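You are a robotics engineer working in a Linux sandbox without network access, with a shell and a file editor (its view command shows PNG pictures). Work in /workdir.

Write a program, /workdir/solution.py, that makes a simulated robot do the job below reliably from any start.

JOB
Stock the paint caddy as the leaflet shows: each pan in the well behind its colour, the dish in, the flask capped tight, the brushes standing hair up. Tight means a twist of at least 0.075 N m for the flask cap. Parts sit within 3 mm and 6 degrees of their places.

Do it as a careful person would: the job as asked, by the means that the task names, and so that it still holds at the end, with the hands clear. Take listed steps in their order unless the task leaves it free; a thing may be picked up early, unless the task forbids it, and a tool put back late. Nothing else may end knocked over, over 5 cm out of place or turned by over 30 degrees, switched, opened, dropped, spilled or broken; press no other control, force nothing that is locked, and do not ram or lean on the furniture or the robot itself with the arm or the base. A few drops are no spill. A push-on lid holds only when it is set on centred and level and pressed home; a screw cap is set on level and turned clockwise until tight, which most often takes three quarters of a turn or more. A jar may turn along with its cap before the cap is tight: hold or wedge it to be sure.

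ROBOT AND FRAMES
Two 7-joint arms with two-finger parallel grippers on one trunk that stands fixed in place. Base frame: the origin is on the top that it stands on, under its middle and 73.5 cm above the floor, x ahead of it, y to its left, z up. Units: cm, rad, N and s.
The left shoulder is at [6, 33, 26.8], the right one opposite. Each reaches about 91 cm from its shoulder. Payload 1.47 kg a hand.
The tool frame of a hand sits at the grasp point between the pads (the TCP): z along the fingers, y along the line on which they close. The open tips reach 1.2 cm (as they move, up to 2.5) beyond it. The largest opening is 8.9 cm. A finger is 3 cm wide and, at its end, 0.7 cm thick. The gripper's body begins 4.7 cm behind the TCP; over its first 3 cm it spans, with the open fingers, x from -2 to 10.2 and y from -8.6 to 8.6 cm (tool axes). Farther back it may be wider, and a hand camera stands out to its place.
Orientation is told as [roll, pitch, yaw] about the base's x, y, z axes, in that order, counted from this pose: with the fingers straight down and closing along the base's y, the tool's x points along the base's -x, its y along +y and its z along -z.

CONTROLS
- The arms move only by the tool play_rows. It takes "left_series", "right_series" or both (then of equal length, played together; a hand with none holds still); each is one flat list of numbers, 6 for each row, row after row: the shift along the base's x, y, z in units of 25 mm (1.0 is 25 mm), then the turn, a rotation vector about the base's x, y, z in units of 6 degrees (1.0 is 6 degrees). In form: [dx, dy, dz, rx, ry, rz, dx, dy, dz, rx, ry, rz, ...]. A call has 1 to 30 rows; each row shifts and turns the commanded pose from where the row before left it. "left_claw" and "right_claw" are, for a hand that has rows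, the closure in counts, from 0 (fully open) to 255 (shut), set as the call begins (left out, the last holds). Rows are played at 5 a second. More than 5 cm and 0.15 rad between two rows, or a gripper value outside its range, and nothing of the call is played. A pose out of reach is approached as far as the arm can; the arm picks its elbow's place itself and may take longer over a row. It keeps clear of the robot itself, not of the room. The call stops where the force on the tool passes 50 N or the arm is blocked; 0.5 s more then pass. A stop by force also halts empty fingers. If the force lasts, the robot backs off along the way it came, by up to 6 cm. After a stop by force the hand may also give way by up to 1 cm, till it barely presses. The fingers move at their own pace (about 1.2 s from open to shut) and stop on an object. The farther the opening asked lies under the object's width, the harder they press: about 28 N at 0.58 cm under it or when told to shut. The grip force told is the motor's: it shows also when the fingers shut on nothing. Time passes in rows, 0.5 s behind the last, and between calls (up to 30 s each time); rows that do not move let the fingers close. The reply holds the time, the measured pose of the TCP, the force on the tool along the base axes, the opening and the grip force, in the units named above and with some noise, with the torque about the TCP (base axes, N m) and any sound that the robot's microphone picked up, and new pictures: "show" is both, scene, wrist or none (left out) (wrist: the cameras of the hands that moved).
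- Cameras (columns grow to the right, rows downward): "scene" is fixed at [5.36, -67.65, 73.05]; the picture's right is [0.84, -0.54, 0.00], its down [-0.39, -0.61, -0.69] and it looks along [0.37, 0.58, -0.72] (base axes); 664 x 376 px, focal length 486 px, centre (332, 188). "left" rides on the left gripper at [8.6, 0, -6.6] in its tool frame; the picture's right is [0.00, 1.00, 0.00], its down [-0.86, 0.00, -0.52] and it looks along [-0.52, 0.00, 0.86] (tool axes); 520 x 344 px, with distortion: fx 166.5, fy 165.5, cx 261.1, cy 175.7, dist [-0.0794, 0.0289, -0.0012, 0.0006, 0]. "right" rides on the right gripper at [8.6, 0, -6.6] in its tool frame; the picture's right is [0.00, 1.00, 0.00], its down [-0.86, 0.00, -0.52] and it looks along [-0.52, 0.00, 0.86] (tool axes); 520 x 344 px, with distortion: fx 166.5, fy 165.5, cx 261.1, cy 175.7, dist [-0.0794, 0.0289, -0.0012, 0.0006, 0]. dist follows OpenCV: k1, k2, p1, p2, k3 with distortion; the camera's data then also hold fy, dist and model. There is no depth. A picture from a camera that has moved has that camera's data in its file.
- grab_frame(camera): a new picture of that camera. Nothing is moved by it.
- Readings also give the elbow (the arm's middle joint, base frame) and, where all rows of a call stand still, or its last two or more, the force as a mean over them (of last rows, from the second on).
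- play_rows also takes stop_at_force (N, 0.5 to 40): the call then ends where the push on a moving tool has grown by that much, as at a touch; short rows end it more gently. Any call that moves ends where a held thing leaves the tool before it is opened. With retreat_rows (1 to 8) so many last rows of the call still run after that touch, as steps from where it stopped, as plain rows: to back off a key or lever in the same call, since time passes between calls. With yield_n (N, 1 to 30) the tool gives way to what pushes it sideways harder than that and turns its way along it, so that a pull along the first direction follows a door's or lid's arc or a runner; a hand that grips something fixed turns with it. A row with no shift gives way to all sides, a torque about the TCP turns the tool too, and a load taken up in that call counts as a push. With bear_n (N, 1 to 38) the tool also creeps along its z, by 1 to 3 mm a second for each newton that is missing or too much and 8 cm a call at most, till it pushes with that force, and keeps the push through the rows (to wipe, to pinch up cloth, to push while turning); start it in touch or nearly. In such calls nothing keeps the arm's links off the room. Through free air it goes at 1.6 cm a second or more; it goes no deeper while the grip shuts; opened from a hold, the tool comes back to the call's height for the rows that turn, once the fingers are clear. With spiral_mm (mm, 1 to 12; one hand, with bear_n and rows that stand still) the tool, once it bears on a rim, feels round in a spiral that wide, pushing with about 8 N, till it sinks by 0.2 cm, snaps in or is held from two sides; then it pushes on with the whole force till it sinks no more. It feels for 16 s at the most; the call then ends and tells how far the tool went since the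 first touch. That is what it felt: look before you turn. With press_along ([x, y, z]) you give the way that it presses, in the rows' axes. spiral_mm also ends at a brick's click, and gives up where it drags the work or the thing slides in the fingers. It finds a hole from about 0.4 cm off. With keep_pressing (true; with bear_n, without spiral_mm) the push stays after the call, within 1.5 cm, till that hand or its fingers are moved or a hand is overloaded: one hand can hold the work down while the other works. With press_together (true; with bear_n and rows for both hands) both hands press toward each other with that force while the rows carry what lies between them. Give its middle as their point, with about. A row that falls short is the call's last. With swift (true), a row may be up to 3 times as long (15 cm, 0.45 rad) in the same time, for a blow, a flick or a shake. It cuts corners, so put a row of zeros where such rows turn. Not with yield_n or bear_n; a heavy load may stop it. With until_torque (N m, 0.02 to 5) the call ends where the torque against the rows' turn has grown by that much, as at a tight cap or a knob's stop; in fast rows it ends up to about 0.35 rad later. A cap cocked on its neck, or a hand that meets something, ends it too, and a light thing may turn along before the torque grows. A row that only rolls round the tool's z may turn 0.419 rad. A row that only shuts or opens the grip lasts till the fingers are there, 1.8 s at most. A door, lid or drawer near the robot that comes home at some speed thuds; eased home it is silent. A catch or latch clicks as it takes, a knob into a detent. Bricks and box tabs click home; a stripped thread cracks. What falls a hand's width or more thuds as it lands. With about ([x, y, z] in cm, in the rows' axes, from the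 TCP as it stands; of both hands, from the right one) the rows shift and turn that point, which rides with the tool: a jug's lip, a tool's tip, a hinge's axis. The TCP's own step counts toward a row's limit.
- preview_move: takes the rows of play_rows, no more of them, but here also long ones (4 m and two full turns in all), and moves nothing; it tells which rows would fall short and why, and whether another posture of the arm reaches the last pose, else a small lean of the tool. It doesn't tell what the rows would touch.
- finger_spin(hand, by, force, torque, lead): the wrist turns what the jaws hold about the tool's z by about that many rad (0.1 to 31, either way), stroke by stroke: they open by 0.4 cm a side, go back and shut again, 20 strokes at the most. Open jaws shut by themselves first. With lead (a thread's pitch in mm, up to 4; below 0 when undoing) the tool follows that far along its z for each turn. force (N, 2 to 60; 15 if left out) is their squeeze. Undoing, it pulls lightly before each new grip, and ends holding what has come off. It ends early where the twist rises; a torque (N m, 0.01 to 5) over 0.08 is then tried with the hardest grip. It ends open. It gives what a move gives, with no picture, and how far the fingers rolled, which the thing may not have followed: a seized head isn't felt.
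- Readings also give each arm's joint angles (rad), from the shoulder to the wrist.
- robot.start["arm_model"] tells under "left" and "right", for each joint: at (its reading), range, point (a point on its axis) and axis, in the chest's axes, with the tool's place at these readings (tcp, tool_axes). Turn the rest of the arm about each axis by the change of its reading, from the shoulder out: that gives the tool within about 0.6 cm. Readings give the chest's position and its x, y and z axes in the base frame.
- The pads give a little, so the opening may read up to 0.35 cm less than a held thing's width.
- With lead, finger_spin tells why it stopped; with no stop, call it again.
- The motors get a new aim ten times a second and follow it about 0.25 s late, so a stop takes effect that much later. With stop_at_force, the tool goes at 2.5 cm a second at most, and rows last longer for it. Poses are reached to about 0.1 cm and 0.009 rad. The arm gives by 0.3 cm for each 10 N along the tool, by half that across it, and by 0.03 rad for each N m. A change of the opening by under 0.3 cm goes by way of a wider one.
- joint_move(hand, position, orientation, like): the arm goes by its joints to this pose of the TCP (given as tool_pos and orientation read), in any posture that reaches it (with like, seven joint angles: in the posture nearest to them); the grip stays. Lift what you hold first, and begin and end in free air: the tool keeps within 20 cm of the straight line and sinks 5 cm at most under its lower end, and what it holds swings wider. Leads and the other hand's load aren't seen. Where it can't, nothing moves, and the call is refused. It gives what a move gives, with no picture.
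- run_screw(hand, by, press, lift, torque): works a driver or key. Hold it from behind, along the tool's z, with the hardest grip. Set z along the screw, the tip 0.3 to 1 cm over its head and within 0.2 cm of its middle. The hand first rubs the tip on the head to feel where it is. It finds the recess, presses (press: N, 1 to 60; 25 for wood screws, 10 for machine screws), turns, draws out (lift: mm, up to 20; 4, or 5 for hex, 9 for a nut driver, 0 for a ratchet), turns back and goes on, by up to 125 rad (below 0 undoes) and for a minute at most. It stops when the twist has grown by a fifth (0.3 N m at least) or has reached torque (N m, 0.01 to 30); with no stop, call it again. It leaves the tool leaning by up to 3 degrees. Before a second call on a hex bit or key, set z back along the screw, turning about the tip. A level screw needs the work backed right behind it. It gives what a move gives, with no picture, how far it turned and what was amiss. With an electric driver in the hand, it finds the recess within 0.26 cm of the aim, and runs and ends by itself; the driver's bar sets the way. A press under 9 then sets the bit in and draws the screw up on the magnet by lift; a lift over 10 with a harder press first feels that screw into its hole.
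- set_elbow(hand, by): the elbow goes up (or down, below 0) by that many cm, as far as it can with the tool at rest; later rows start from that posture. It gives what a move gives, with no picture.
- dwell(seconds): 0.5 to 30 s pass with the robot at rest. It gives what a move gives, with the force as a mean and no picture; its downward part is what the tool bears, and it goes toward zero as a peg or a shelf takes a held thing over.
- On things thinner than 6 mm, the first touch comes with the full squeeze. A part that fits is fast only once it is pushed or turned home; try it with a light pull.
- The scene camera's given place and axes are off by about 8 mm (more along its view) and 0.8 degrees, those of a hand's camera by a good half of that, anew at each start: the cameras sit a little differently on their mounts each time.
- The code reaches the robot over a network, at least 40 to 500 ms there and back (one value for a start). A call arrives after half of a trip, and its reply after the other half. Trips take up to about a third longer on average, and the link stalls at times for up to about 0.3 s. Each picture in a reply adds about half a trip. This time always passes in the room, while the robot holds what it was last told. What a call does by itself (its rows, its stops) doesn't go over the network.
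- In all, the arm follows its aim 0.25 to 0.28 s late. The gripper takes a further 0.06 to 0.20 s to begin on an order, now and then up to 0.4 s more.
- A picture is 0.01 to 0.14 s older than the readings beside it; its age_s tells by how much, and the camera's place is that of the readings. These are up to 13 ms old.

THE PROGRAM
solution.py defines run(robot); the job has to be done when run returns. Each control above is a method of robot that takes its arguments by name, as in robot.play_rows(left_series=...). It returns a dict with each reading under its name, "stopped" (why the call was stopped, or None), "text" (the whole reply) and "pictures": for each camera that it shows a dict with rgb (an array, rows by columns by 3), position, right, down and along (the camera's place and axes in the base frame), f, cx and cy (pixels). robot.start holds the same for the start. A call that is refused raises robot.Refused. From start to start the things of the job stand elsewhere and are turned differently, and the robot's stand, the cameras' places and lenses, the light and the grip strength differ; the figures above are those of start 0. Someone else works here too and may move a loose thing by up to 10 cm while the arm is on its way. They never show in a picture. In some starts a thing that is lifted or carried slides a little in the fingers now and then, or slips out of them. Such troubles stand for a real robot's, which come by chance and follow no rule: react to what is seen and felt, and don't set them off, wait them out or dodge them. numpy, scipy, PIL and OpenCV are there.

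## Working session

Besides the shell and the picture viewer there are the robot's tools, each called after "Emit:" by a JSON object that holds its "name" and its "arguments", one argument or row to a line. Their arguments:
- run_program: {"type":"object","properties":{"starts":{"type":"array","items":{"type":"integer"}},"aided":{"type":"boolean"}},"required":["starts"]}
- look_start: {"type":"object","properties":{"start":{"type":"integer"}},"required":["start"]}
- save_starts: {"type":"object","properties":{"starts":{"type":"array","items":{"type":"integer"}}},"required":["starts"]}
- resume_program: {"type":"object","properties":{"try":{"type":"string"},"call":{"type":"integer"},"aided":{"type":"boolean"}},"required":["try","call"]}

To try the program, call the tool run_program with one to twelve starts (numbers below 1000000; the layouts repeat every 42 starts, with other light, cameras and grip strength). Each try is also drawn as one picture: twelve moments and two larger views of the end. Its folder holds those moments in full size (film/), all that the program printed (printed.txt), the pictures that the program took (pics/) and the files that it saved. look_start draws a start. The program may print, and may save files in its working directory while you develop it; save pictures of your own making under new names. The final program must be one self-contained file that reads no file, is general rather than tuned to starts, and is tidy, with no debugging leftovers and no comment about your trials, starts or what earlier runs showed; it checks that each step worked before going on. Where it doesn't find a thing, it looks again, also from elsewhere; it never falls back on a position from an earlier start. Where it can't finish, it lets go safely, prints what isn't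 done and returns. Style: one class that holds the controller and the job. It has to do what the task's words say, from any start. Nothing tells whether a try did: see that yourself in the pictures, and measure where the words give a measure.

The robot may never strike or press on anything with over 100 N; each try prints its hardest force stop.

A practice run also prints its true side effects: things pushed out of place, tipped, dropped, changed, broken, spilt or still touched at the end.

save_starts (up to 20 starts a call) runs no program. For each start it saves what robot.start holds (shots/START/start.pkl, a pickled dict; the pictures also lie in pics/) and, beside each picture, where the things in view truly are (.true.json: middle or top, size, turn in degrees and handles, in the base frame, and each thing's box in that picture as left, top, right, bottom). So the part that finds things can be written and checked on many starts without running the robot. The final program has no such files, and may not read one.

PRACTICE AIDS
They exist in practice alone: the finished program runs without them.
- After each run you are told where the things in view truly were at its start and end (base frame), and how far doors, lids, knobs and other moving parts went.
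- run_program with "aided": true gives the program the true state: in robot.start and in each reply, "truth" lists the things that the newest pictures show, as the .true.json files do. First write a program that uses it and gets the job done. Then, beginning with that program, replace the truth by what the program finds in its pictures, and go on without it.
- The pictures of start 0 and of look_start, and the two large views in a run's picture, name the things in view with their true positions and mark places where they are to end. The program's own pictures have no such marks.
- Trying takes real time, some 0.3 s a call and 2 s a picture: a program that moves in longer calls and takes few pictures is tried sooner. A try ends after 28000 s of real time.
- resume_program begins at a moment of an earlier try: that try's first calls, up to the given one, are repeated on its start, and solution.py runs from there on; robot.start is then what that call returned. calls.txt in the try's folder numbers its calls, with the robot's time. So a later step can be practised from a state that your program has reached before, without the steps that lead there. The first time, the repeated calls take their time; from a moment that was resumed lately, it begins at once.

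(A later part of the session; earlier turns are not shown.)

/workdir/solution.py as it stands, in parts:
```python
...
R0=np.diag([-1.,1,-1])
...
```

Emit:
{"name": "run_program", "arguments": {
  "starts": [0],
  "aided": true
}}

```text
start 0: the program ran to its end; ended at 37 s after 33 calls; force stops 0; side effects: none; picture: runs/005_start0/film.png
truly, at the start (base frame, cm): paint caddy middle [25.7, -3.6, 1.4], turned 103.0 degrees; yellow paint pan middle [34.2, -27.6, 0.7], turned -88.0 degrees; orange paint pan middle [15.5, -26.5, 0.7], turned -84.0 degrees; red paint pan middle [45.5, -18.6, 0.7], turned -44.0 degrees; pink paint pan middle [27.5, -26.5, 0.7], turned -88.0 degrees; purple paint pan middle [44.9, -32.6, 0.7], turned -108.0 degrees; blue paint pan middle [18.3, -21.5, 0.7], turned -84.0 degrees; teal paint pan middle [16.4, -32.7, 0.7], turned -83.0 degrees; green paint pan middle [40.9, -18.9, 0.7], turned -3.0 degrees; beige paint pan middle [28.2, -22.2, 0.7], turned -97.0 degrees; brown paint pan middle [37.1, -31.7, 0.7], turned -97.0 degrees; grey paint pan middle [11.2, -20.4, 0.7], turned -116.0 degrees; black paint pan middle [39.3, -24.4, 0.7], turned -95.0 degrees; mixing dish middle [42.3, -10.1, 0.9], turned -101.0 degrees; square water flask middle [46.0, -2.1, 3.1], turned -116.0 degrees; thin red brush middle [37.6, 19.9, 1.7], turned -92.0 degrees
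truly, at the end (base frame, cm): paint caddy middle [25.7, -3.6, 1.4], turned 103.0 degrees; yellow paint pan middle [34.2, -27.6, 0.7], turned -88.0 degrees; orange paint pan middle [15.5, -26.5, 0.7], turned -84.0 degrees; red paint pan middle [45.5, -18.6, 0.7], turned -44.0 degrees; pink paint pan middle [27.5, -26.5, 0.7], turned -88.0 degrees; purple paint pan middle [44.9, -32.6, 0.7], turned -108.0 degrees; blue paint pan middle [18.3, -21.5, 0.7], turned -84.0 degrees; teal paint pan middle [16.4, -32.7, 0.7], turned -83.0 degrees; green paint pan middle [40.9, -18.9, 0.7], turned -3.0 degrees; beige paint pan middle [28.2, -22.2, 0.7], turned -97.0 degrees; brown paint pan middle [37.1, -31.7, 0.7], turned -97.0 degrees; grey paint pan middle [11.2, -20.4, 0.7], turned -116.0 degrees; black paint pan middle [39.3, -24.4, 0.7], turned -95.0 degrees; mixing dish middle [42.3, -10.1, 0.9], turned -101.0 degrees; square water flask middle [46.0, -2.1, 3.1], turned -116.0 degrees; thin red brush middle [37.6, 19.9, 1.7], turned -92.0 degrees
 0, 24] [0, -0.6, 0] -> [43.97, -0.06, 24.05] [0.0, -0.6, 0.005] None 1.6
taken dict_keys(['stopped', 'text', 'taken', 'truth', 'pictures'])
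left [48, 8, 20] [0, -0.6, 0] -> [48.03, 8.11, 20.0] [0.001, -0.601, -0.009] None 3.4
left [48, -8, 20] [0, -0.6, 0] -> [48.12, -8.16, 20.04] [0.002, -0.597, 0.005] None 5.7
left [47, -8, 11] [0, -0.5, 0] -> [46.83, -7.94, 10.79] [-0.004, -0.506, 0.0] None 7.7
left [47, 7, 11] [0, -0.5, 0] -> [47.04, 7.08, 11.17] [0.0, -0.501, -0.003] None 9.7
left [30, -3, 16] [0, 0, 0] -> [29.96, -3.08, 16.02] [0.003, 0.0, 0.004] None 12.9
left [30, -3, 9] [0, 0, 0] -> [29.98, -2.89, 8.9] [-0.002, 0.005, -0.005] None 14.6
left [30, -3, 10] [0, 0.5, 0] -> [30.12, -2.99, 10.02] [-0.002, 0.497, 0.0] None 16.4
left [30, 3, 7] [0, 0.5, 0] -> [30.02, 3.1, 7.1] [0.003, 0.504, 0.0] None 18.8
left [30, -9, 7] [0, 0.5, 0] -> [29.96, -9.2, 6.86] [0.003, 0.499, 0.0] None 20.8
left [38, 20, 10] [0, 0, 0] -> [38.06, 19.88, 10.17] [-0.003, 0.002, 0.0] None 24.2
left [40, 20, 6] [0, 0.4, 0] -> [39.97, 20.05, 5.94] [0.003, 0.396, 0.0] None 25.8
left [40, 20, 14] [0, 0.0, 0] -> [39.93, 19.98, 13.98] [-0.002, -0.002, 0.002] None 27.5
left [42, 0, 9] [0, 0.0, 0] -> [42.12, 0.19, 9.07] [-0.002, 0.002, 0.002] None 30.4
left [42, 0, 20] [0, 0.0, 0] -> [42.02, -0.03, 20.12] [-0.002, 0.0, 0.0] None 32.2
right [36, -26, 12] [0, 0.0, 0] -> [36.08, -26.16, 11.92] [-0.001, 0.0, 0.0] None 34.8
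right [34.2, -27.6, 4] [0, 0.0, 0] -> [34.03, -27.62, 4.08] [0.0, 0.002, 0.0] None 36.4
t: 36.4
left_tool_pos: [42.05, -0.0, 20.09]
left_orientation: [-0.002, 0.0, 0.002]
left_wrist_force: [-1.3, 0.7, -0.1]
left_moment: [0.0, 0.02, 0.01]
left_gripper_width: 8.86
left_grip_force: 0.0
left_joint angles: [0.36, 0.096, 0.393, 2.016, -0.04, 1.037, -2.368]
left_elbow: [12.5, 28.31, 55.62]
right_tool_pos: [34.03, -27.62, 4.08]
right_orientation: [0.0, 0.002, 0.0]
right_wrist_force: [0.6, 0.2, 0.5]
right_moment: [0.04, -0.01, 0.04]
right_gripper_width: 8.88
right_grip_force: 0.0
right_joint angles: [-0.887, -0.447, 1.25, 2.847, 0.806, 0.607, 2.763]
right_elbow: [2.94, -21.26, 54.15]
right joints allow a turn about the tool's z of: [0.349, -6.283]
chest position: [-0.01, -0.02, 26.81]
chest axes: [[1.0, 0.0, 0.0], [0.0, 1.0, 0.0], [0.0, 0.0, 1.0]]
right hand would fall short: row 1 (row 1: the arm would meet the robot's body; short by 19.2 cm and 0.0 rad; no clear posture reaches the last pose from here; it does with the tool turned by [-0.192, 0.192, 0.0] rad about the base axes)
```

View /workdir/tmp/m.png

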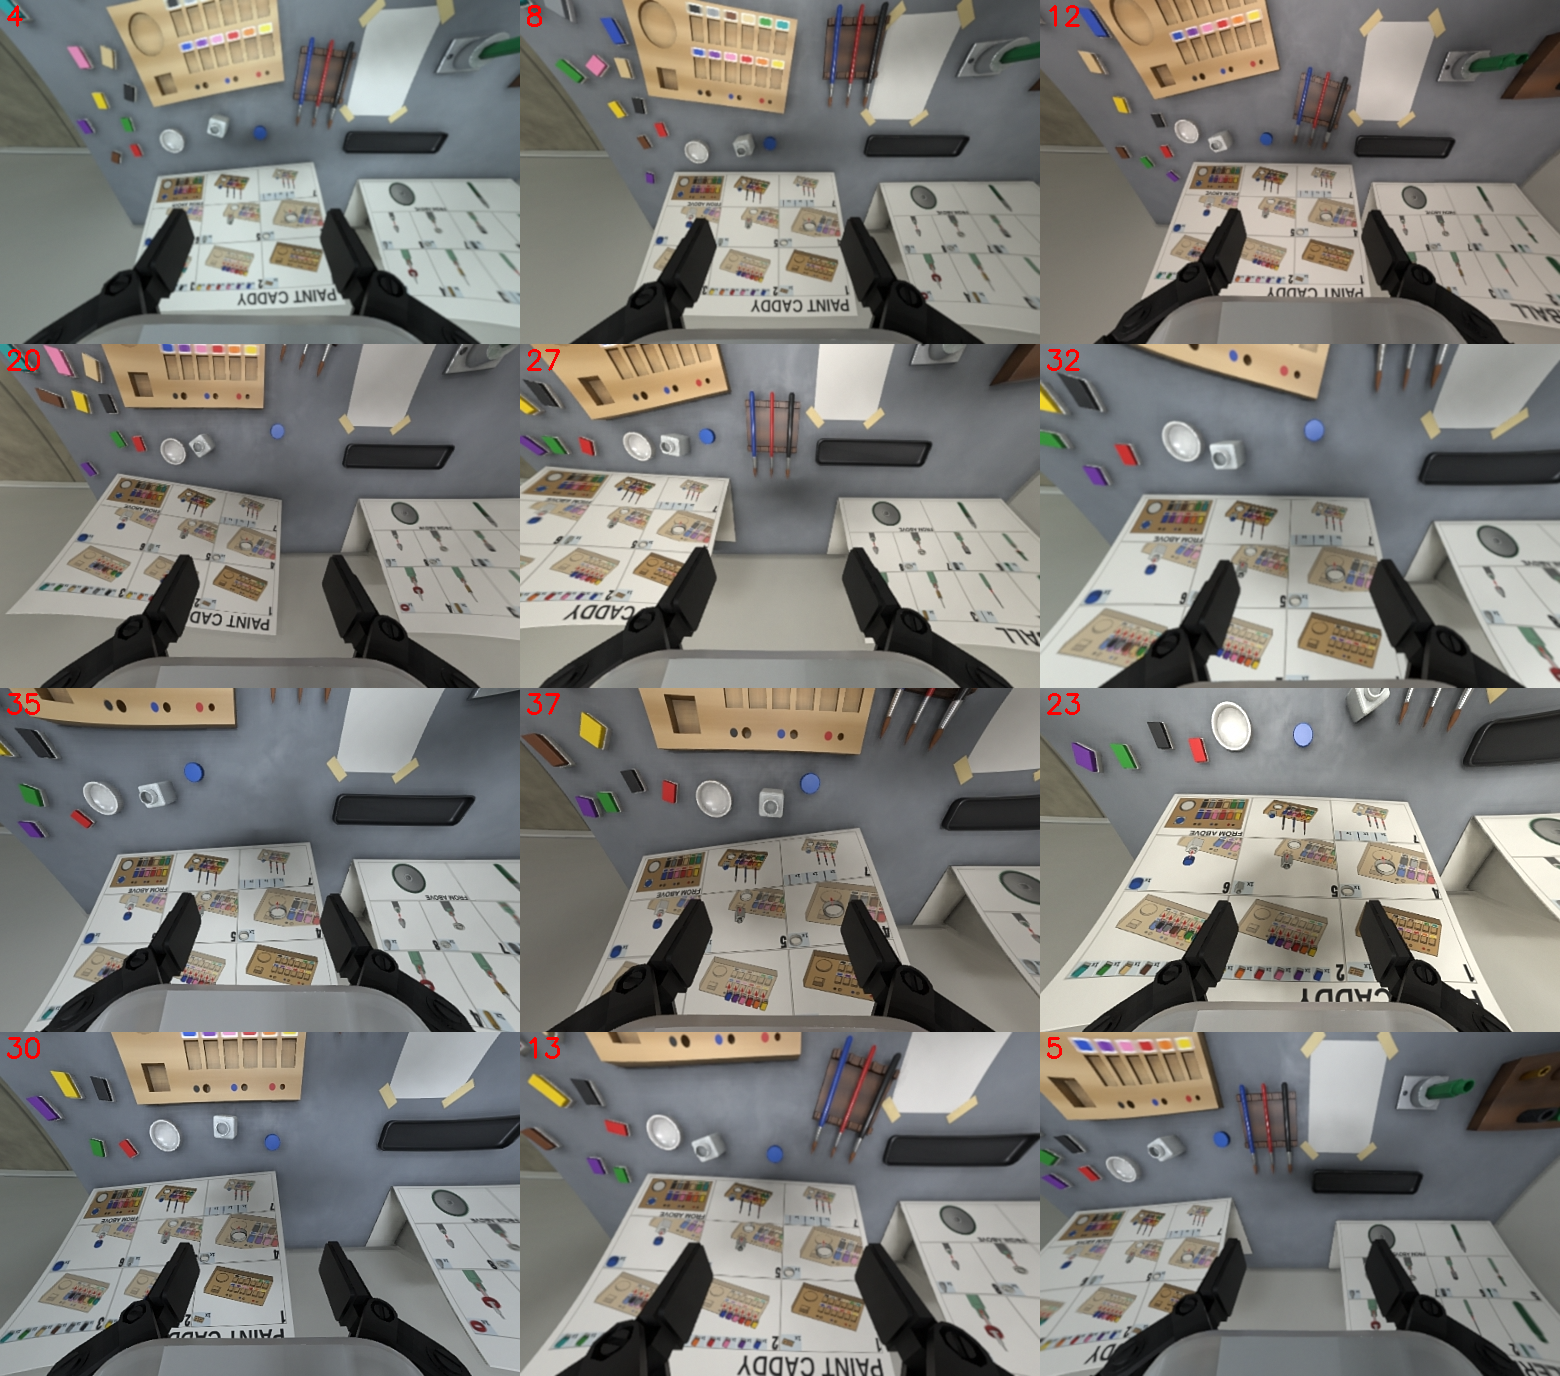

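```bash
cd /workdir; ls runs/005_start0 runs/005_start0/pics | head -90; cat runs/005_start0/calls.txt | head -8; cat > tmp/view.py <<'E'
import sys,cv2,numpy as np
# view.py out scale cols rot files...
out,sc,cols,rot=sys.argv[1],float(sys.argv[2]),int(sys.argv[3]),int(sys.argv[4])
ims=[]
for f in sys.argv[5:]:
    im=cv2.imread(f)
    if rot: im=im[::-1,::-1].copy()
    im=cv2.resize(im,None,fx=sc,fy=sc,interpolation=cv2.INTER_CUBIC)
    cv2.putText(im,f.split('/')[-1],(5,18),0,0.55,(0,255,255),1)
    ims.append(im)
H=max(i.shape[0] for i in ims);W=max(i.shape[1] for i in ims)
ims=[cv2.copyMakeBorder(i,0,H-i.shape[0],0,W-i.shape[1],cv2.BORDER_CONSTANT) for i in ims]
while len(ims)%cols: ims.append(ims[0]*0)
cv2.imwrite(out,np.vstack([np.hstack(ims[i:i+cols]) for i in range(0,len(ims),cols)]))
E
```

```text
runs/005_start0:
calls.txt
film
film.png
pics
printed.txt
solution.py

runs/005_start0/pics:
000_left.json
000_left.png
000_right.json
000_right.png
000_scene.json
000_scene.png
002_left.json
002_left.png
004_left.json
004_left.png
007_left.json
007_left.png
009_left.json
009_left.png
011_left.json
011_left.png
014_left.json
014_left.png
016_left.json
016_left.png
018_left.json
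018_left.png
021_left.json
021_left.png
023_left.json
023_left.png
026_left.json
026_left.png
028_left.json
028_left.png
032_left.json
032_left.png
035_right.json
035_right.png
038_right.json
038_right.png
1 1.6 s play_rows
2 1.8 s grab_frame
3 3.4 s play_rows
4 3.6 s grab_frame
5 5.7 s play_rows
6 5.9 s grab_frame
7 7.7 s play_rows
8 7.9 s grab_frame
```

```bash
cd /workdir; P=runs/005_start0/pics; python3 tmp/view.py tmp/a.png 1.9 2 1 $P/004_left.png $P/007_left.png $P/011_left.png $P/009_left.png;  python3 tmp/view.py tmp/b.png 1.3 3 1 $P/014_left.png $P/016_left.png $P/018_left.png $P/021_left.png $P/023_left.png $P/026_left.png $P/028_left.png $P/032_left.png $P/035_right.png
```

```text
(no output)
```

View /workdir/tmp/a.png

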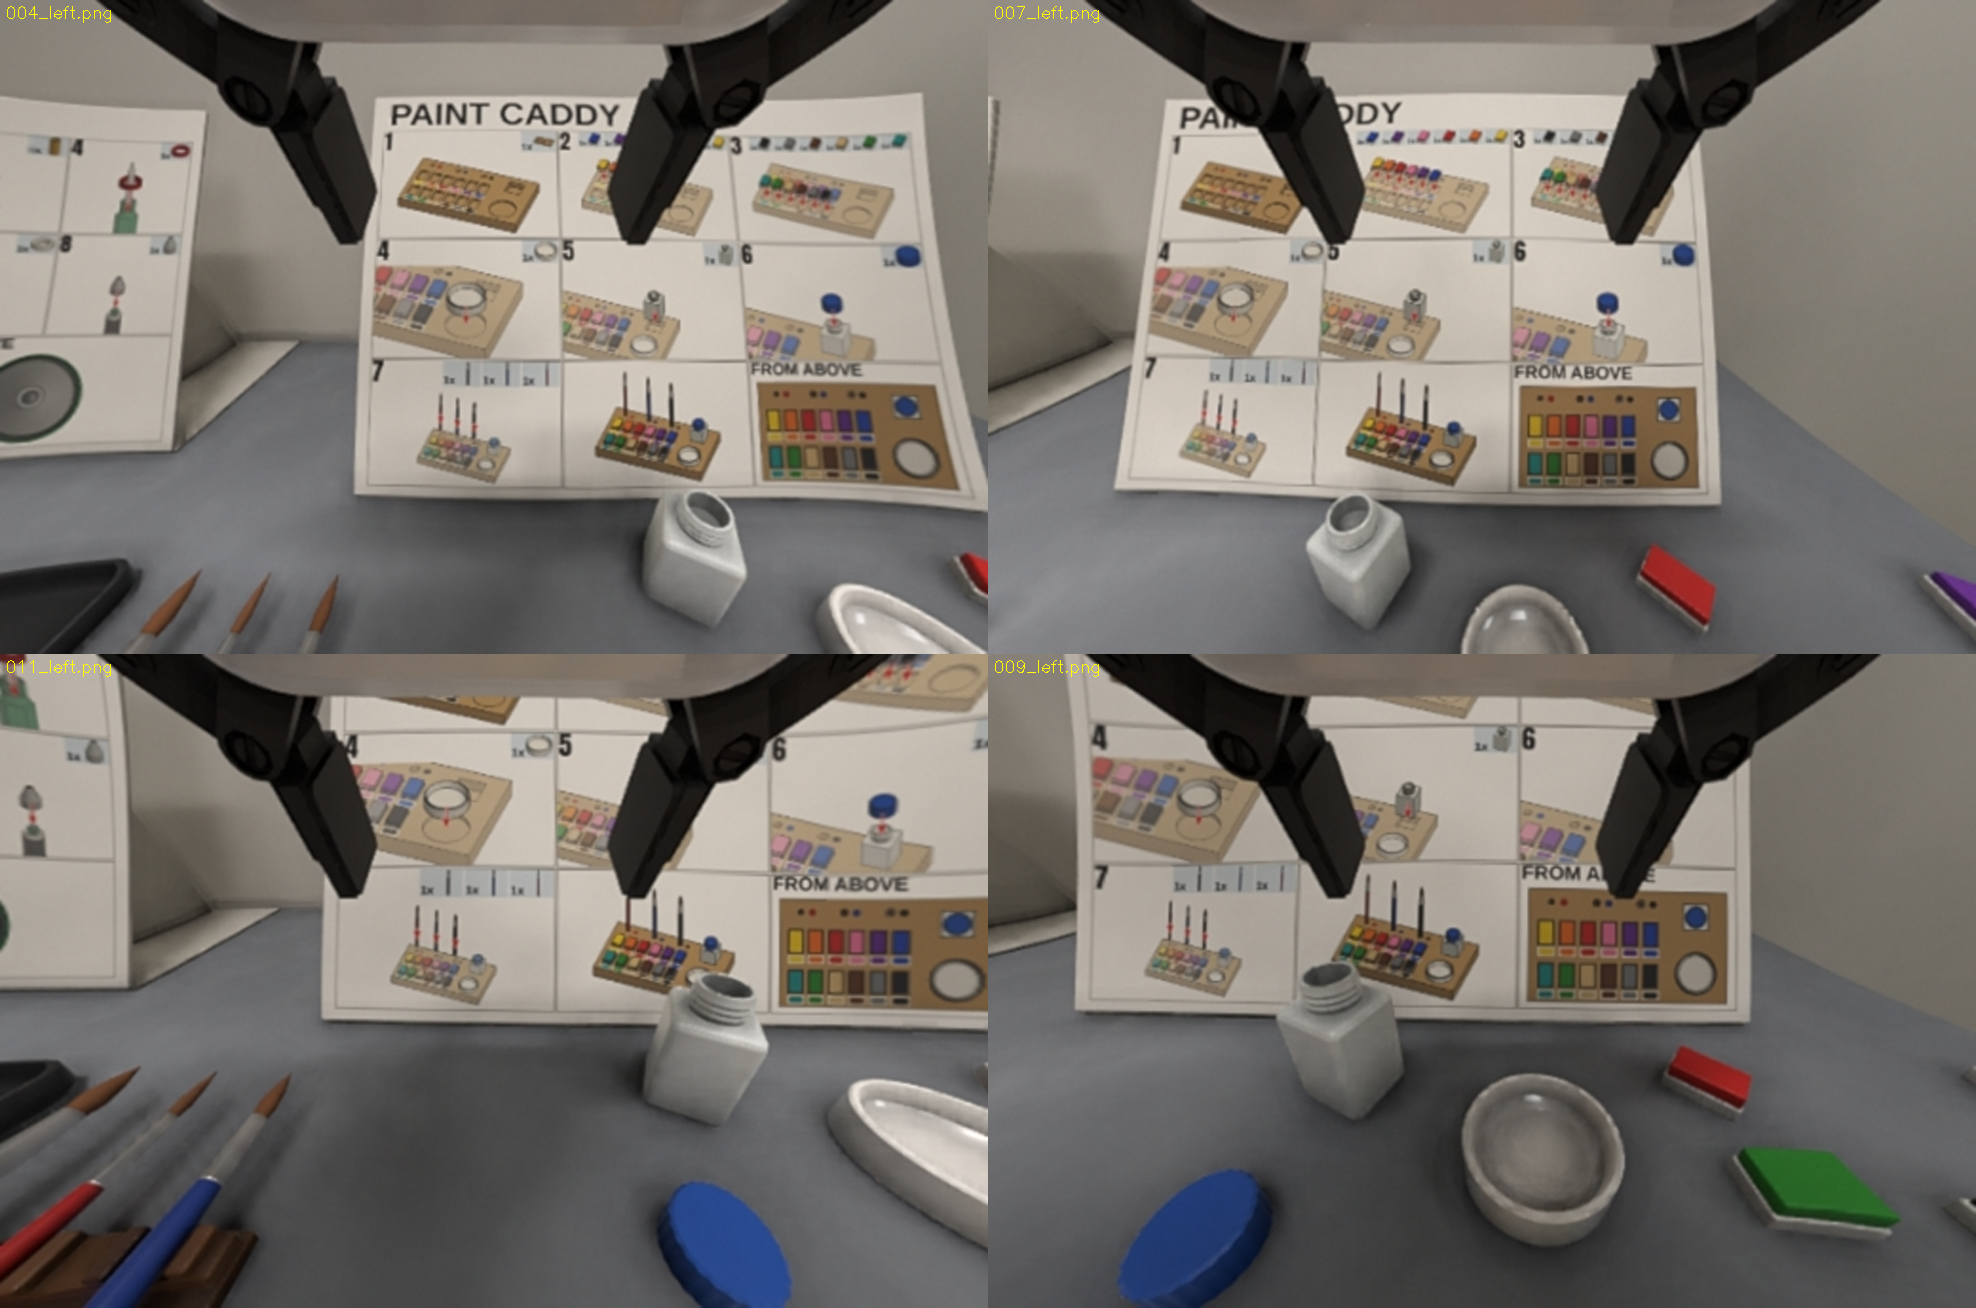

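View /workdir/tmp/b.png

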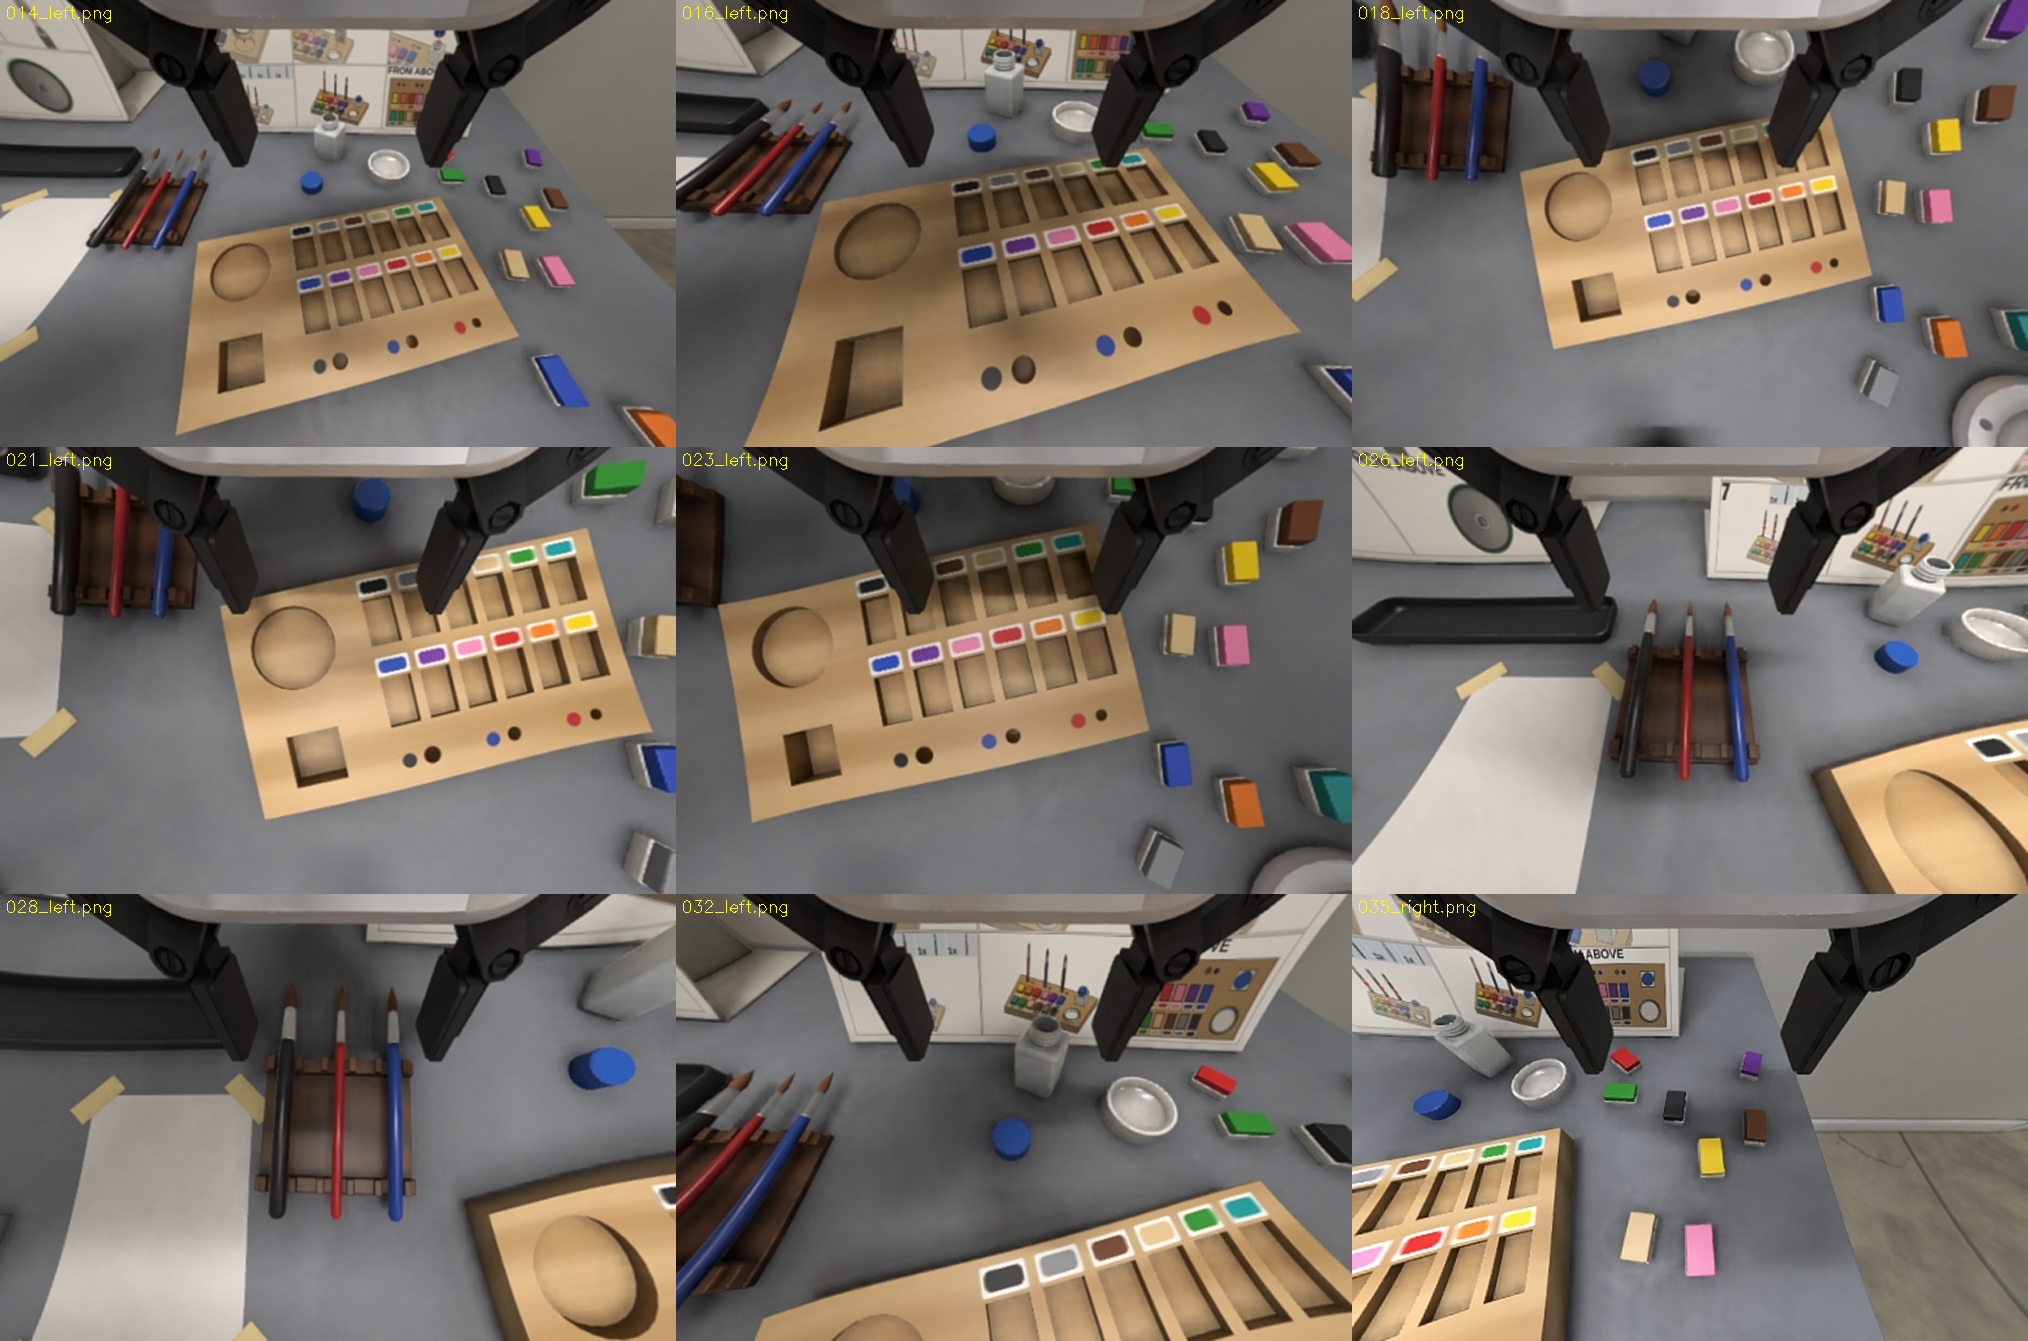

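```bash
cd /workdir; cat > tmp/lib0.py <<'E'
import json, numpy as np, cv2
from scipy.spatial.transform import Rotation as Rot
class Cam:
    def __init__(s,path):
        j=json.load(open(path.replace('.png','.json'))); s.rgb=cv2.imread(path)[:,:,::-1].copy()
        s.p0=np.array(j['position']); R=np.array([j['right'],j['down'],j['along']]).T
        u,_,v=np.linalg.svd(R); s.R0=u@v
        s.f=j['f']; s.fy=j.get('fy',s.f); s.cx=j['cx']; s.cy=j['cy']; s.d=np.array(j.get('dist',[0]*5),float); s.set(np.zeros(6))
    def set(s,m):
        s.p=s.p0+s.R0@m[:3]; s.R=s.R0@Rot.from_rotvec(m[3:6]).as_matrix(); return s
    def proj(s,P):
        c=(np.asarray(P,float)-s.p)@s.R; z=np.maximum(c[...,2],1e-3); x=c[...,0]/z; y=c[...,1]/z
        r=x*x+y*y; k1,k2,p1,p2,k3=s.d; g=1+k1*r+k2*r*r+k3*r**3
        return np.stack([s.f*(x*g+2*p1*x*y+p2*(r+2*x*x))+s.cx, s.fy*(y*g+p1*(r+2*y*y)+2*p2*x*y)+s.cy],-1)
    def rect(s,o,yaw,z,w,h,res):
        u,v=np.meshgrid(np.arange(-w/2,w/2+1e-6,res),np.arange(h/2,-h/2-1e-6,-res))
        c,sn=np.cos(yaw),np.sin(yaw)
        P=np.stack([o[0]+c*u-sn*v,o[1]+sn*u+c*v,u*0+z],-1)
        m=s.proj(P).astype(np.float32)
        return cv2.remap(s.rgb,m[...,0],m[...,1],cv2.INTER_CUBIC)
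E
cat > tmp/r.py <<'E'
import sys; sys.path.insert(0,'tmp')
from lib0 import *
ims=[]
for n in ['016','023']:
    c=Cam(f'runs/005_start0/pics/{n}_left.png')
    im=c.rect([25.7,-3.6],np.radians(103),2.8,30,18,0.02)[:,:,::-1].copy()
    for x in range(-15,16):
        cv2.line(im,(750+x*50,0),(750+x*50,12),(0,255,0),1); cv2.putText(im,str(x),(745+x*50,26),0,.4,(0,255,0))
    for y in range(-9,10):
        cv2.line(im,(0,450-y*50),(12,450-y*50),(0,255,0),1); cv2.putText(im,str(y),(14,454-y*50),0,.4,(0,255,0))
    ims.append(im)
cv2.imwrite('tmp/a.png',np.vstack(ims))
E
python3 tmp/r.py
```

```text
(no output)
```

View /workdir/tmp/a.png

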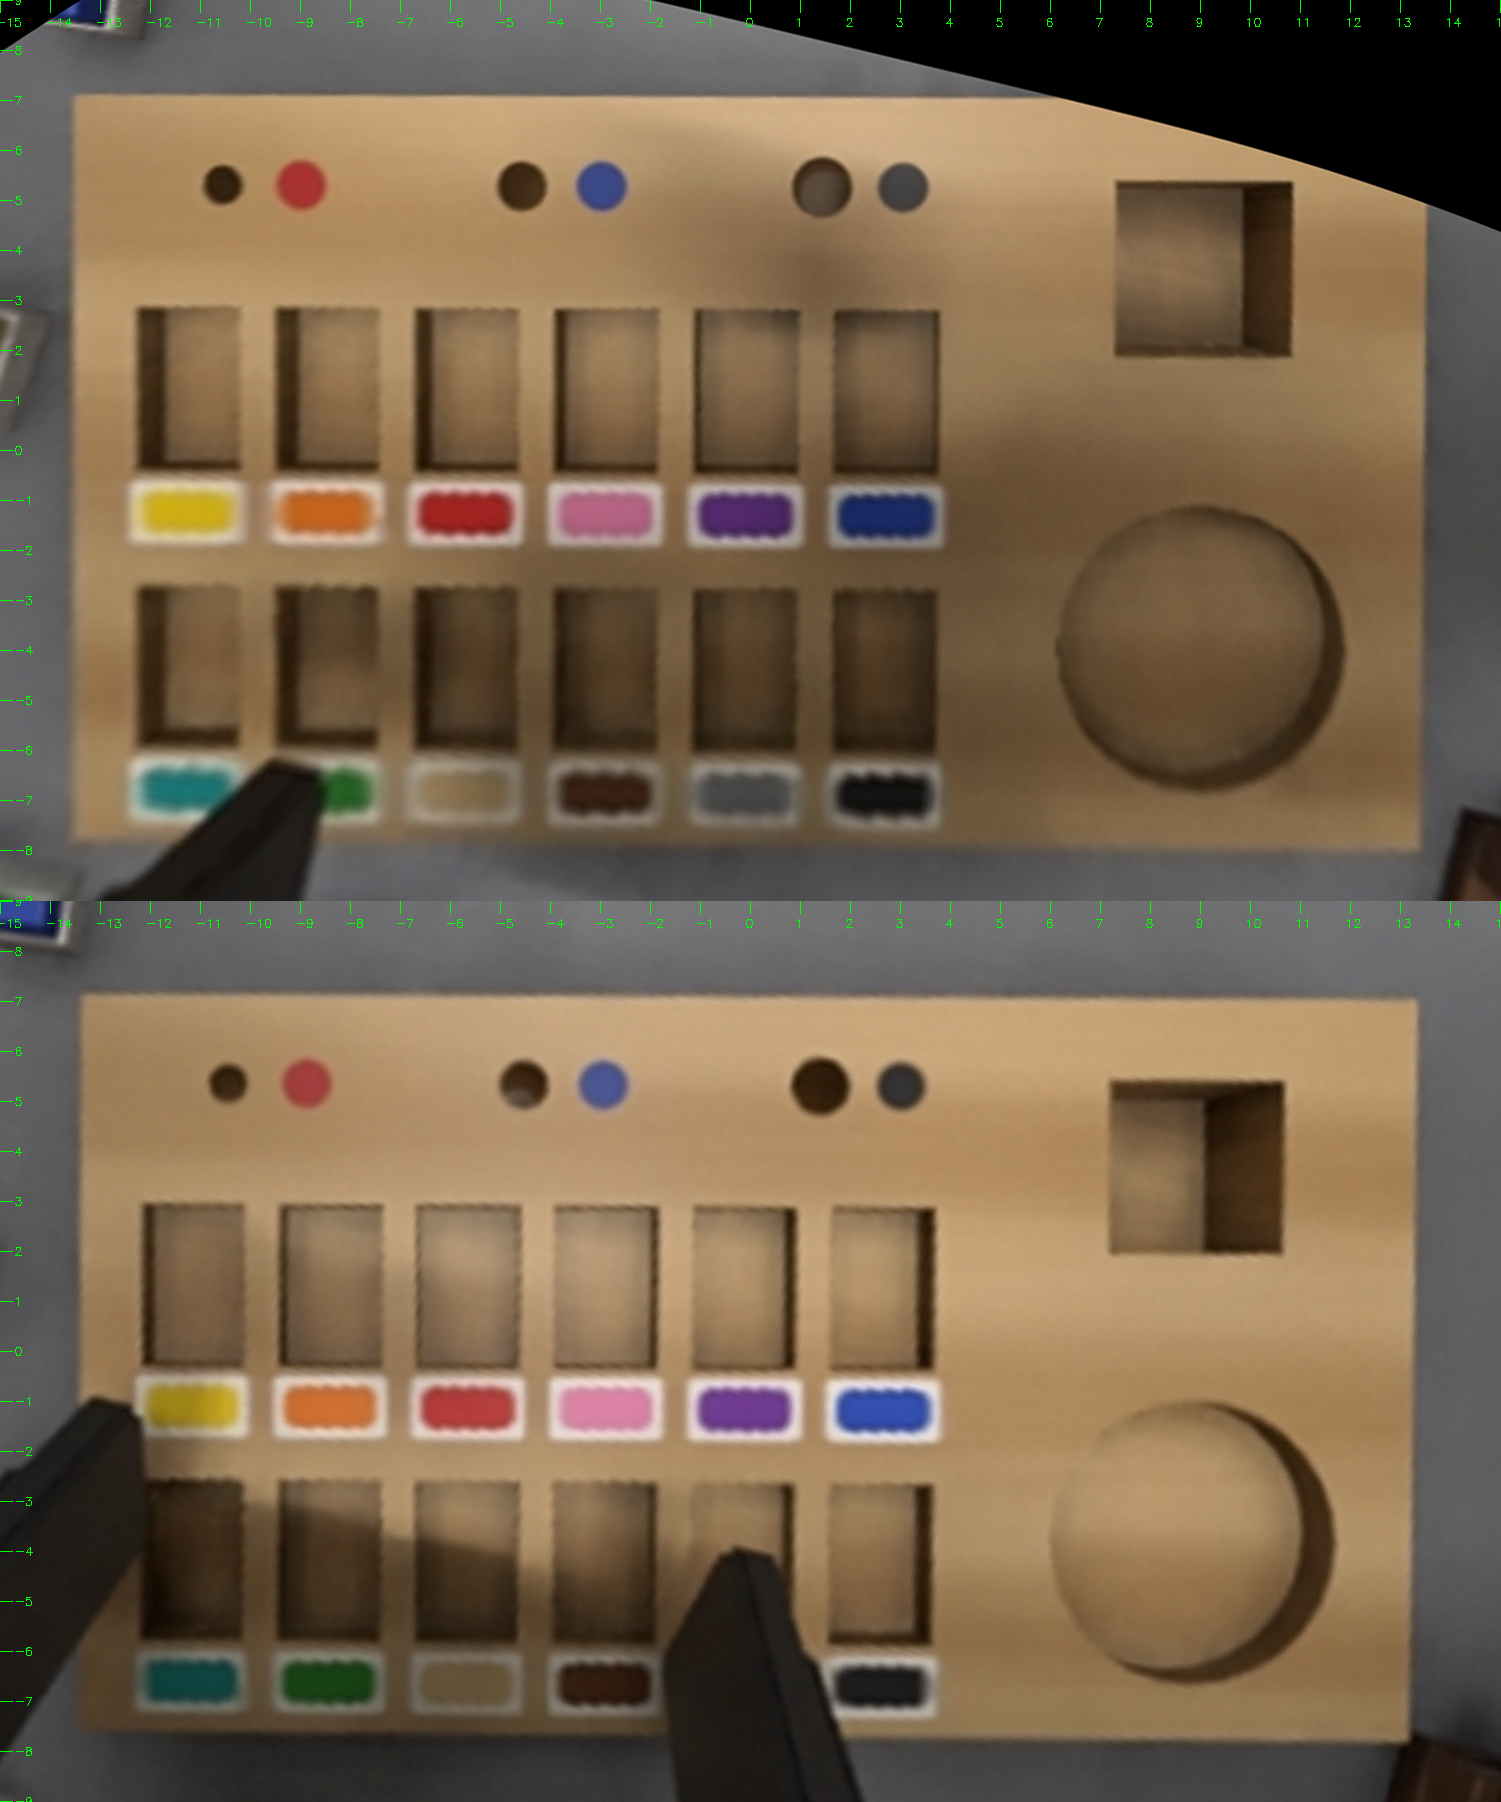

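```bash
cd /workdir; cat > tmp/base.py <<'E'
import numpy as np, pickle
from scipy.spatial.transform import Rotation as Rot
R0=np.diag([-1.,1,-1])
def rot(rpy): return Rot.from_euler('xyz',rpy).as_matrix()@R0
class C:
    def __init__(s,r):
        s.r=r; s.o=r.start; s.cmd={h:(s.pose(h)[0],np.array(s.o[h+'_orientation'],float)) for h in ('left','right')}
    def pose(s,h): return np.array(s.o[h+'_tool_pos']), rot(s.o[h+'_orientation'])
    def rows(s,h,p,rpy,step=4):
        p0,e0=s.cmd[h]; p=np.array(p,float); e=np.array(rpy,float)
        n=int(max(1,np.ceil(np.linalg.norm(p-p0)/step),np.ceil(np.linalg.norm(e-e0)/0.13)))
        return [list((p-p0)/n/2.5)+list(np.degrees(Rot.from_matrix(rot(e0+(e-e0)*(i+1)/n)@rot(e0+(e-e0)*i/n).T).as_rotvec())/6) for i in range(n)]
    def move(s,h,p,rpy,claw=None,step=4,**k):
        rows=s.rows(h,p,rpy,step)
        for i in range(0,len(rows),30):
            kw={h+'_series':[float(x) for r in rows[i:i+30] for x in r]}
            if claw is not None: kw[h+'_claw']=claw
            s.o=s.r.play_rows(**kw,**k)
        s.cmd[h]=(np.array(p,float),np.array(rpy,float))
        if s.o['stopped']: s.cmd[h]=(s.pose(h)[0],np.array(rpy,float))
        s.rep(h)
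    def rep(s,h):
        print(h[0],s.cmd[h][0].round(2),s.cmd[h][1].round(2),'err',(s.pose(h)[0]-s.cmd[h][0]).round(2),Rot.from_matrix(s.pose(h)[1]@rot(s.cmd[h][1]).T).as_rotvec().round(3),'q',np.round(s.o[h+'_joint angles'],2),'w',s.o[h+'_gripper_width'],s.o[h+'_grip_force'],'F',s.o[h+'_wrist_force'],s.o['stopped'] or '',s.o['t'])
    def pic(s,c):
        o=s.r.grab_frame(camera=c); return o
E
cat tmp/base.py > solution.py; cat >> solution.py <<'E'
def run(robot):
    c=C(robot)
    c.move('left',[40,25,25],[0,0,0])
    h='right'
    c.move(h,[34,-20,16],[0,0.0,0.3])
    c.move(h,[30,-3,12],[0,0.3,0.]); c.pic(h)
    c.o=robot.dwell(seconds=1); c.rep(h); c.pic(h)
    for i in range(4):
        c.move(h,c.cmd[h][0]+[0.03,0.0,0],c.cmd[h][1])
    for i in range(3):
        c.move(h,c.cmd[h][0]+[-0.03,0.03,0],c.cmd[h][1])
    c.move(h,[26,0,10],[0,0.3,1.0]); c.pic(h)
    c.move(h,[22,0,10],[0,0.1,2.0]); c.pic(h)
    c.move(h,[22,-3,10],[0,0.4,3.0]); c.pic(h)
    c.move(h,[22,-6,10],[0,0.0,4.0]); c.pic(h)
    c.move(h,[25,-7,12],[0,0.3,4.7]); c.pic(h)
    y=np.radians(-88+180)
    c.move(h,[34.2,-27.6,12],[0,0.0,y],claw=120)
    c.move(h,[34.2,-27.6,6],[0,0.0,y]); c.pic(h)
    c.move(h,[34.2,-27.6,3.2],[0,0.0,y]); c.pic(h)
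    c.move(h,[34.2,-27.6,3.2],[0,0.0,y],claw=255); c.pic(h)
    c.move(h,[34.2,-27.6,8],[0,0.0,y]); c.pic(h)
    print(c.o['text'])
    o=robot.preview_move(right_series=[-23/2.5,7/2.5,-3/2.5,0,0,0]); print(o)
    o=robot.preview_move(right_series=[1,1,0,0,0,0]); print(o)
    c.move(h,[34.2,-27.6,3.6],[0,0.0,y])
    c.move(h,[34.2,-27.6,2.8],[0,0.0,y],stop_at_force=3,step=0.1);print(c.o['text'])
    c.move(h,c.cmd[h][0],[0,0.0,y],claw=120)
    for cl in (0,40,80,160,200,230,255):
        c.move(h,[34.2,-27.6,8],[0,0.0,y],claw=cl)
E
```

```text
(no output)
```

Emit:
{"name": "run_program", "arguments": {
  "starts": [0],
  "aided": true
}}

```text
start 0: the program ran to its end; ended at 54 s after 44 calls; force stops 0; side effects: none; picture: runs/006_start0/film.png
truly, at the start (base frame, cm): paint caddy middle [25.7, -3.6, 1.4], turned 103.0 degrees; yellow paint pan middle [34.2, -27.6, 0.7], turned -88.0 degrees; orange paint pan middle [15.5, -26.5, 0.7], turned -84.0 degrees; red paint pan middle [45.5, -18.6, 0.7], turned -44.0 degrees; pink paint pan middle [27.5, -26.5, 0.7], turned -88.0 degrees; purple paint pan middle [44.9, -32.6, 0.7], turned -108.0 degrees; blue paint pan middle [18.3, -21.5, 0.7], turned -84.0 degrees; teal paint pan middle [16.4, -32.7, 0.7], turned -83.0 degrees; green paint pan middle [40.9, -18.9, 0.7], turned -3.0 degrees; beige paint pan middle [28.2, -22.2, 0.7], turned -97.0 degrees; brown paint pan middle [37.1, -31.7, 0.7], turned -97.0 degrees; grey paint pan middle [11.2, -20.4, 0.7], turned -116.0 degrees; black paint pan middle [39.3, -24.4, 0.7], turned -95.0 degrees; mixing dish middle [42.3, -10.1, 0.9], turned -101.0 degrees; square water flask middle [46.0, -2.1, 3.1], turned -116.0 degrees; thin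 red brush middle [37.6, 19.9, 1.7], turned -92.0 degrees
truly, at the end (base frame, cm): paint caddy middle [25.7, -3.6, 1.4], turned 103.0 degrees; yellow paint pan middle [34.5, -27.5, 0.7], turned -87.0 degrees; orange paint pan middle [15.5, -26.5, 0.7], turned -84.0 degrees; red paint pan middle [45.5, -18.6, 0.7], turned -44.0 degrees; pink paint pan middle [27.5, -26.5, 0.7], turned -88.0 degrees; purple paint pan middle [44.9, -32.6, 0.7], turned -108.0 degrees; blue paint pan middle [18.3, -21.5, 0.7], turned -84.0 degrees; teal paint pan middle [16.4, -32.7, 0.7], turned -83.0 degrees; green paint pan middle [40.9, -18.9, 0.7], turned -3.0 degrees; beige paint pan middle [28.2, -22.2, 0.7], turned -97.0 degrees; brown paint pan middle [37.1, -31.7, 0.7], turned -97.0 degrees; grey paint pan middle [11.2, -20.4, 0.7], turned -116.0 degrees; black paint pan middle [39.3, -24.4, 0.7], turned -95.0 degrees; mixing dish middle [42.3, -10.1, 0.9], turned -101.0 degrees; square water flask middle [46.0, -2.1, 3.1], turned -116.0 degrees; thin red brush middle [37.6, 19.9, 1.7], turned -92.0 degrees
.86  0.65  0.48  1.17] w 3.18 27.8 F [0.7, -0.4, 0.3] stopped in row 6 (right hand): the force on the tool changed by as much as was asked; the commanded pose now lies on the row's line, as far along as the tool got 43.4
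t: 43.4
left_tool_pos: [39.88, 25.01, 24.95]
left_orientation: [0.0, 0.0, 0.0]
left_wrist_force: [-0.2, 1.3, 0.0]
left_moment: [-0.02, 0.01, -0.01]
left_gripper_width: 8.86
left_grip_force: 0.1
left_joint angles: [0.312, -0.429, -0.072, 2.393, -0.031, 1.178, -2.882]
left_elbow: [-1.4, 35.55, 55.56]
right_tool_pos: [34.61, -29.2, 3.47]
right_orientation: [-0.007, -0.025, 1.63]
right_wrist_force: [0.7, -0.4, 0.3]
right_moment: [0.0, 0.0, 0.01]
right_gripper_width: 3.18
right_grip_force: 27.8
right_joint angles: [-0.848, -0.293, 1.112, 2.864, 0.649, 0.485, 1.171]
right_elbow: [5.68, -25.1, 55.73]
right joints allow a turn about the tool's z of: [1.396, -4.538]
chest position: [-0.01, -0.02, 26.81]
chest axes: [[1.0, 0.0, 0.0], [0.0, 1.0, 0.0], [0.0, 0.0, 1.0]]
stopped in row 6 (right hand): the force on the tool changed by as much as was asked; the commanded pose now lies on the row's line, as far along as the tool got
r [ 34.61 -29.2    3.47] [0.   0.   1.61] err [-0.1   0.07 -0.01] [ 0.026 -0.006  0.024] q [-0.84 -0.3   1.11  2.87  0.65  0.49  1.17] w 4.67 0.2 F [0.3, 0.7, 0.0]  44.7
r [ 34.2 -27.6   8. ] [0.   0.   1.61] err [-0.1   0.02 -0.01] [ 0.024 -0.006  0.022] q [-0.67 -0.55  0.96  2.84  0.71  0.76  1.18] w 8.89 0.1 F [0.0, 0.2, 1.6]  46.4
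r [ 34.2 -27.6   8. ] [0.   0.   1.61] err [-0.1   0.03 -0.01] [ 0.025 -0.006  0.024] q [-0.67 -0.55  0.96  2.84  0.71  0.76  1.18] w 7.49 0.0 F [-0.4, -0.4, 0.2]  47.7
r [ 34.2 -27.6   8. ] [0.   0.   1.61] err [-0.1   0.03 -0.02] [ 0.025 -0.006  0.024] q [-0.67 -0.55  0.96  2.84  0.71  0.76  1.18] w 6.09 0.1 F [-0.4, -0.9, 0.1]  49.0
r [ 34.2 -27.6   8. ] [0.   0.   1.61] err [-0.1   0.03 -0.02] [ 0.025 -0.006  0.024] q [-0.67 -0.55  0.96  2.84  0.71  0.76  1.18] w 3.26 0.0 F [-0.5, 0.0, 0.8]  50.3
r [ 34.2 -27.6   8. ] [0.   0.   1.61] err [-0.1   0.03 -0.03] [ 0.024 -0.006  0.022] q [-0.67 -0.55  0.96  2.84  0.71  0.76  1.18] w 1.87 0.1 F [-0.7, -0.1, -0.2]  51.6
r [ 34.2 -27.6   8. ] [0.   0.   1.61] err [-0.11  0.03 -0.03] [ 0.024 -0.006  0.022] q [-0.67 -0.55  0.96  2.84  0.71  0.76  1.18] w 0.94 0.0 F [-0.8, 0.1, 0.0]  52.8
r [ 34.2 -27.6   8. ] [0.   0.   1.61] err [-0.11  0.03 -0.04] [ 0.024 -0.006  0.022] q [-0.67 -0.55  0.96  2.84  0.71  0.76  1.18] w 0.0 22.6 F [0.4, -0.5, 0.7]  54.1
```

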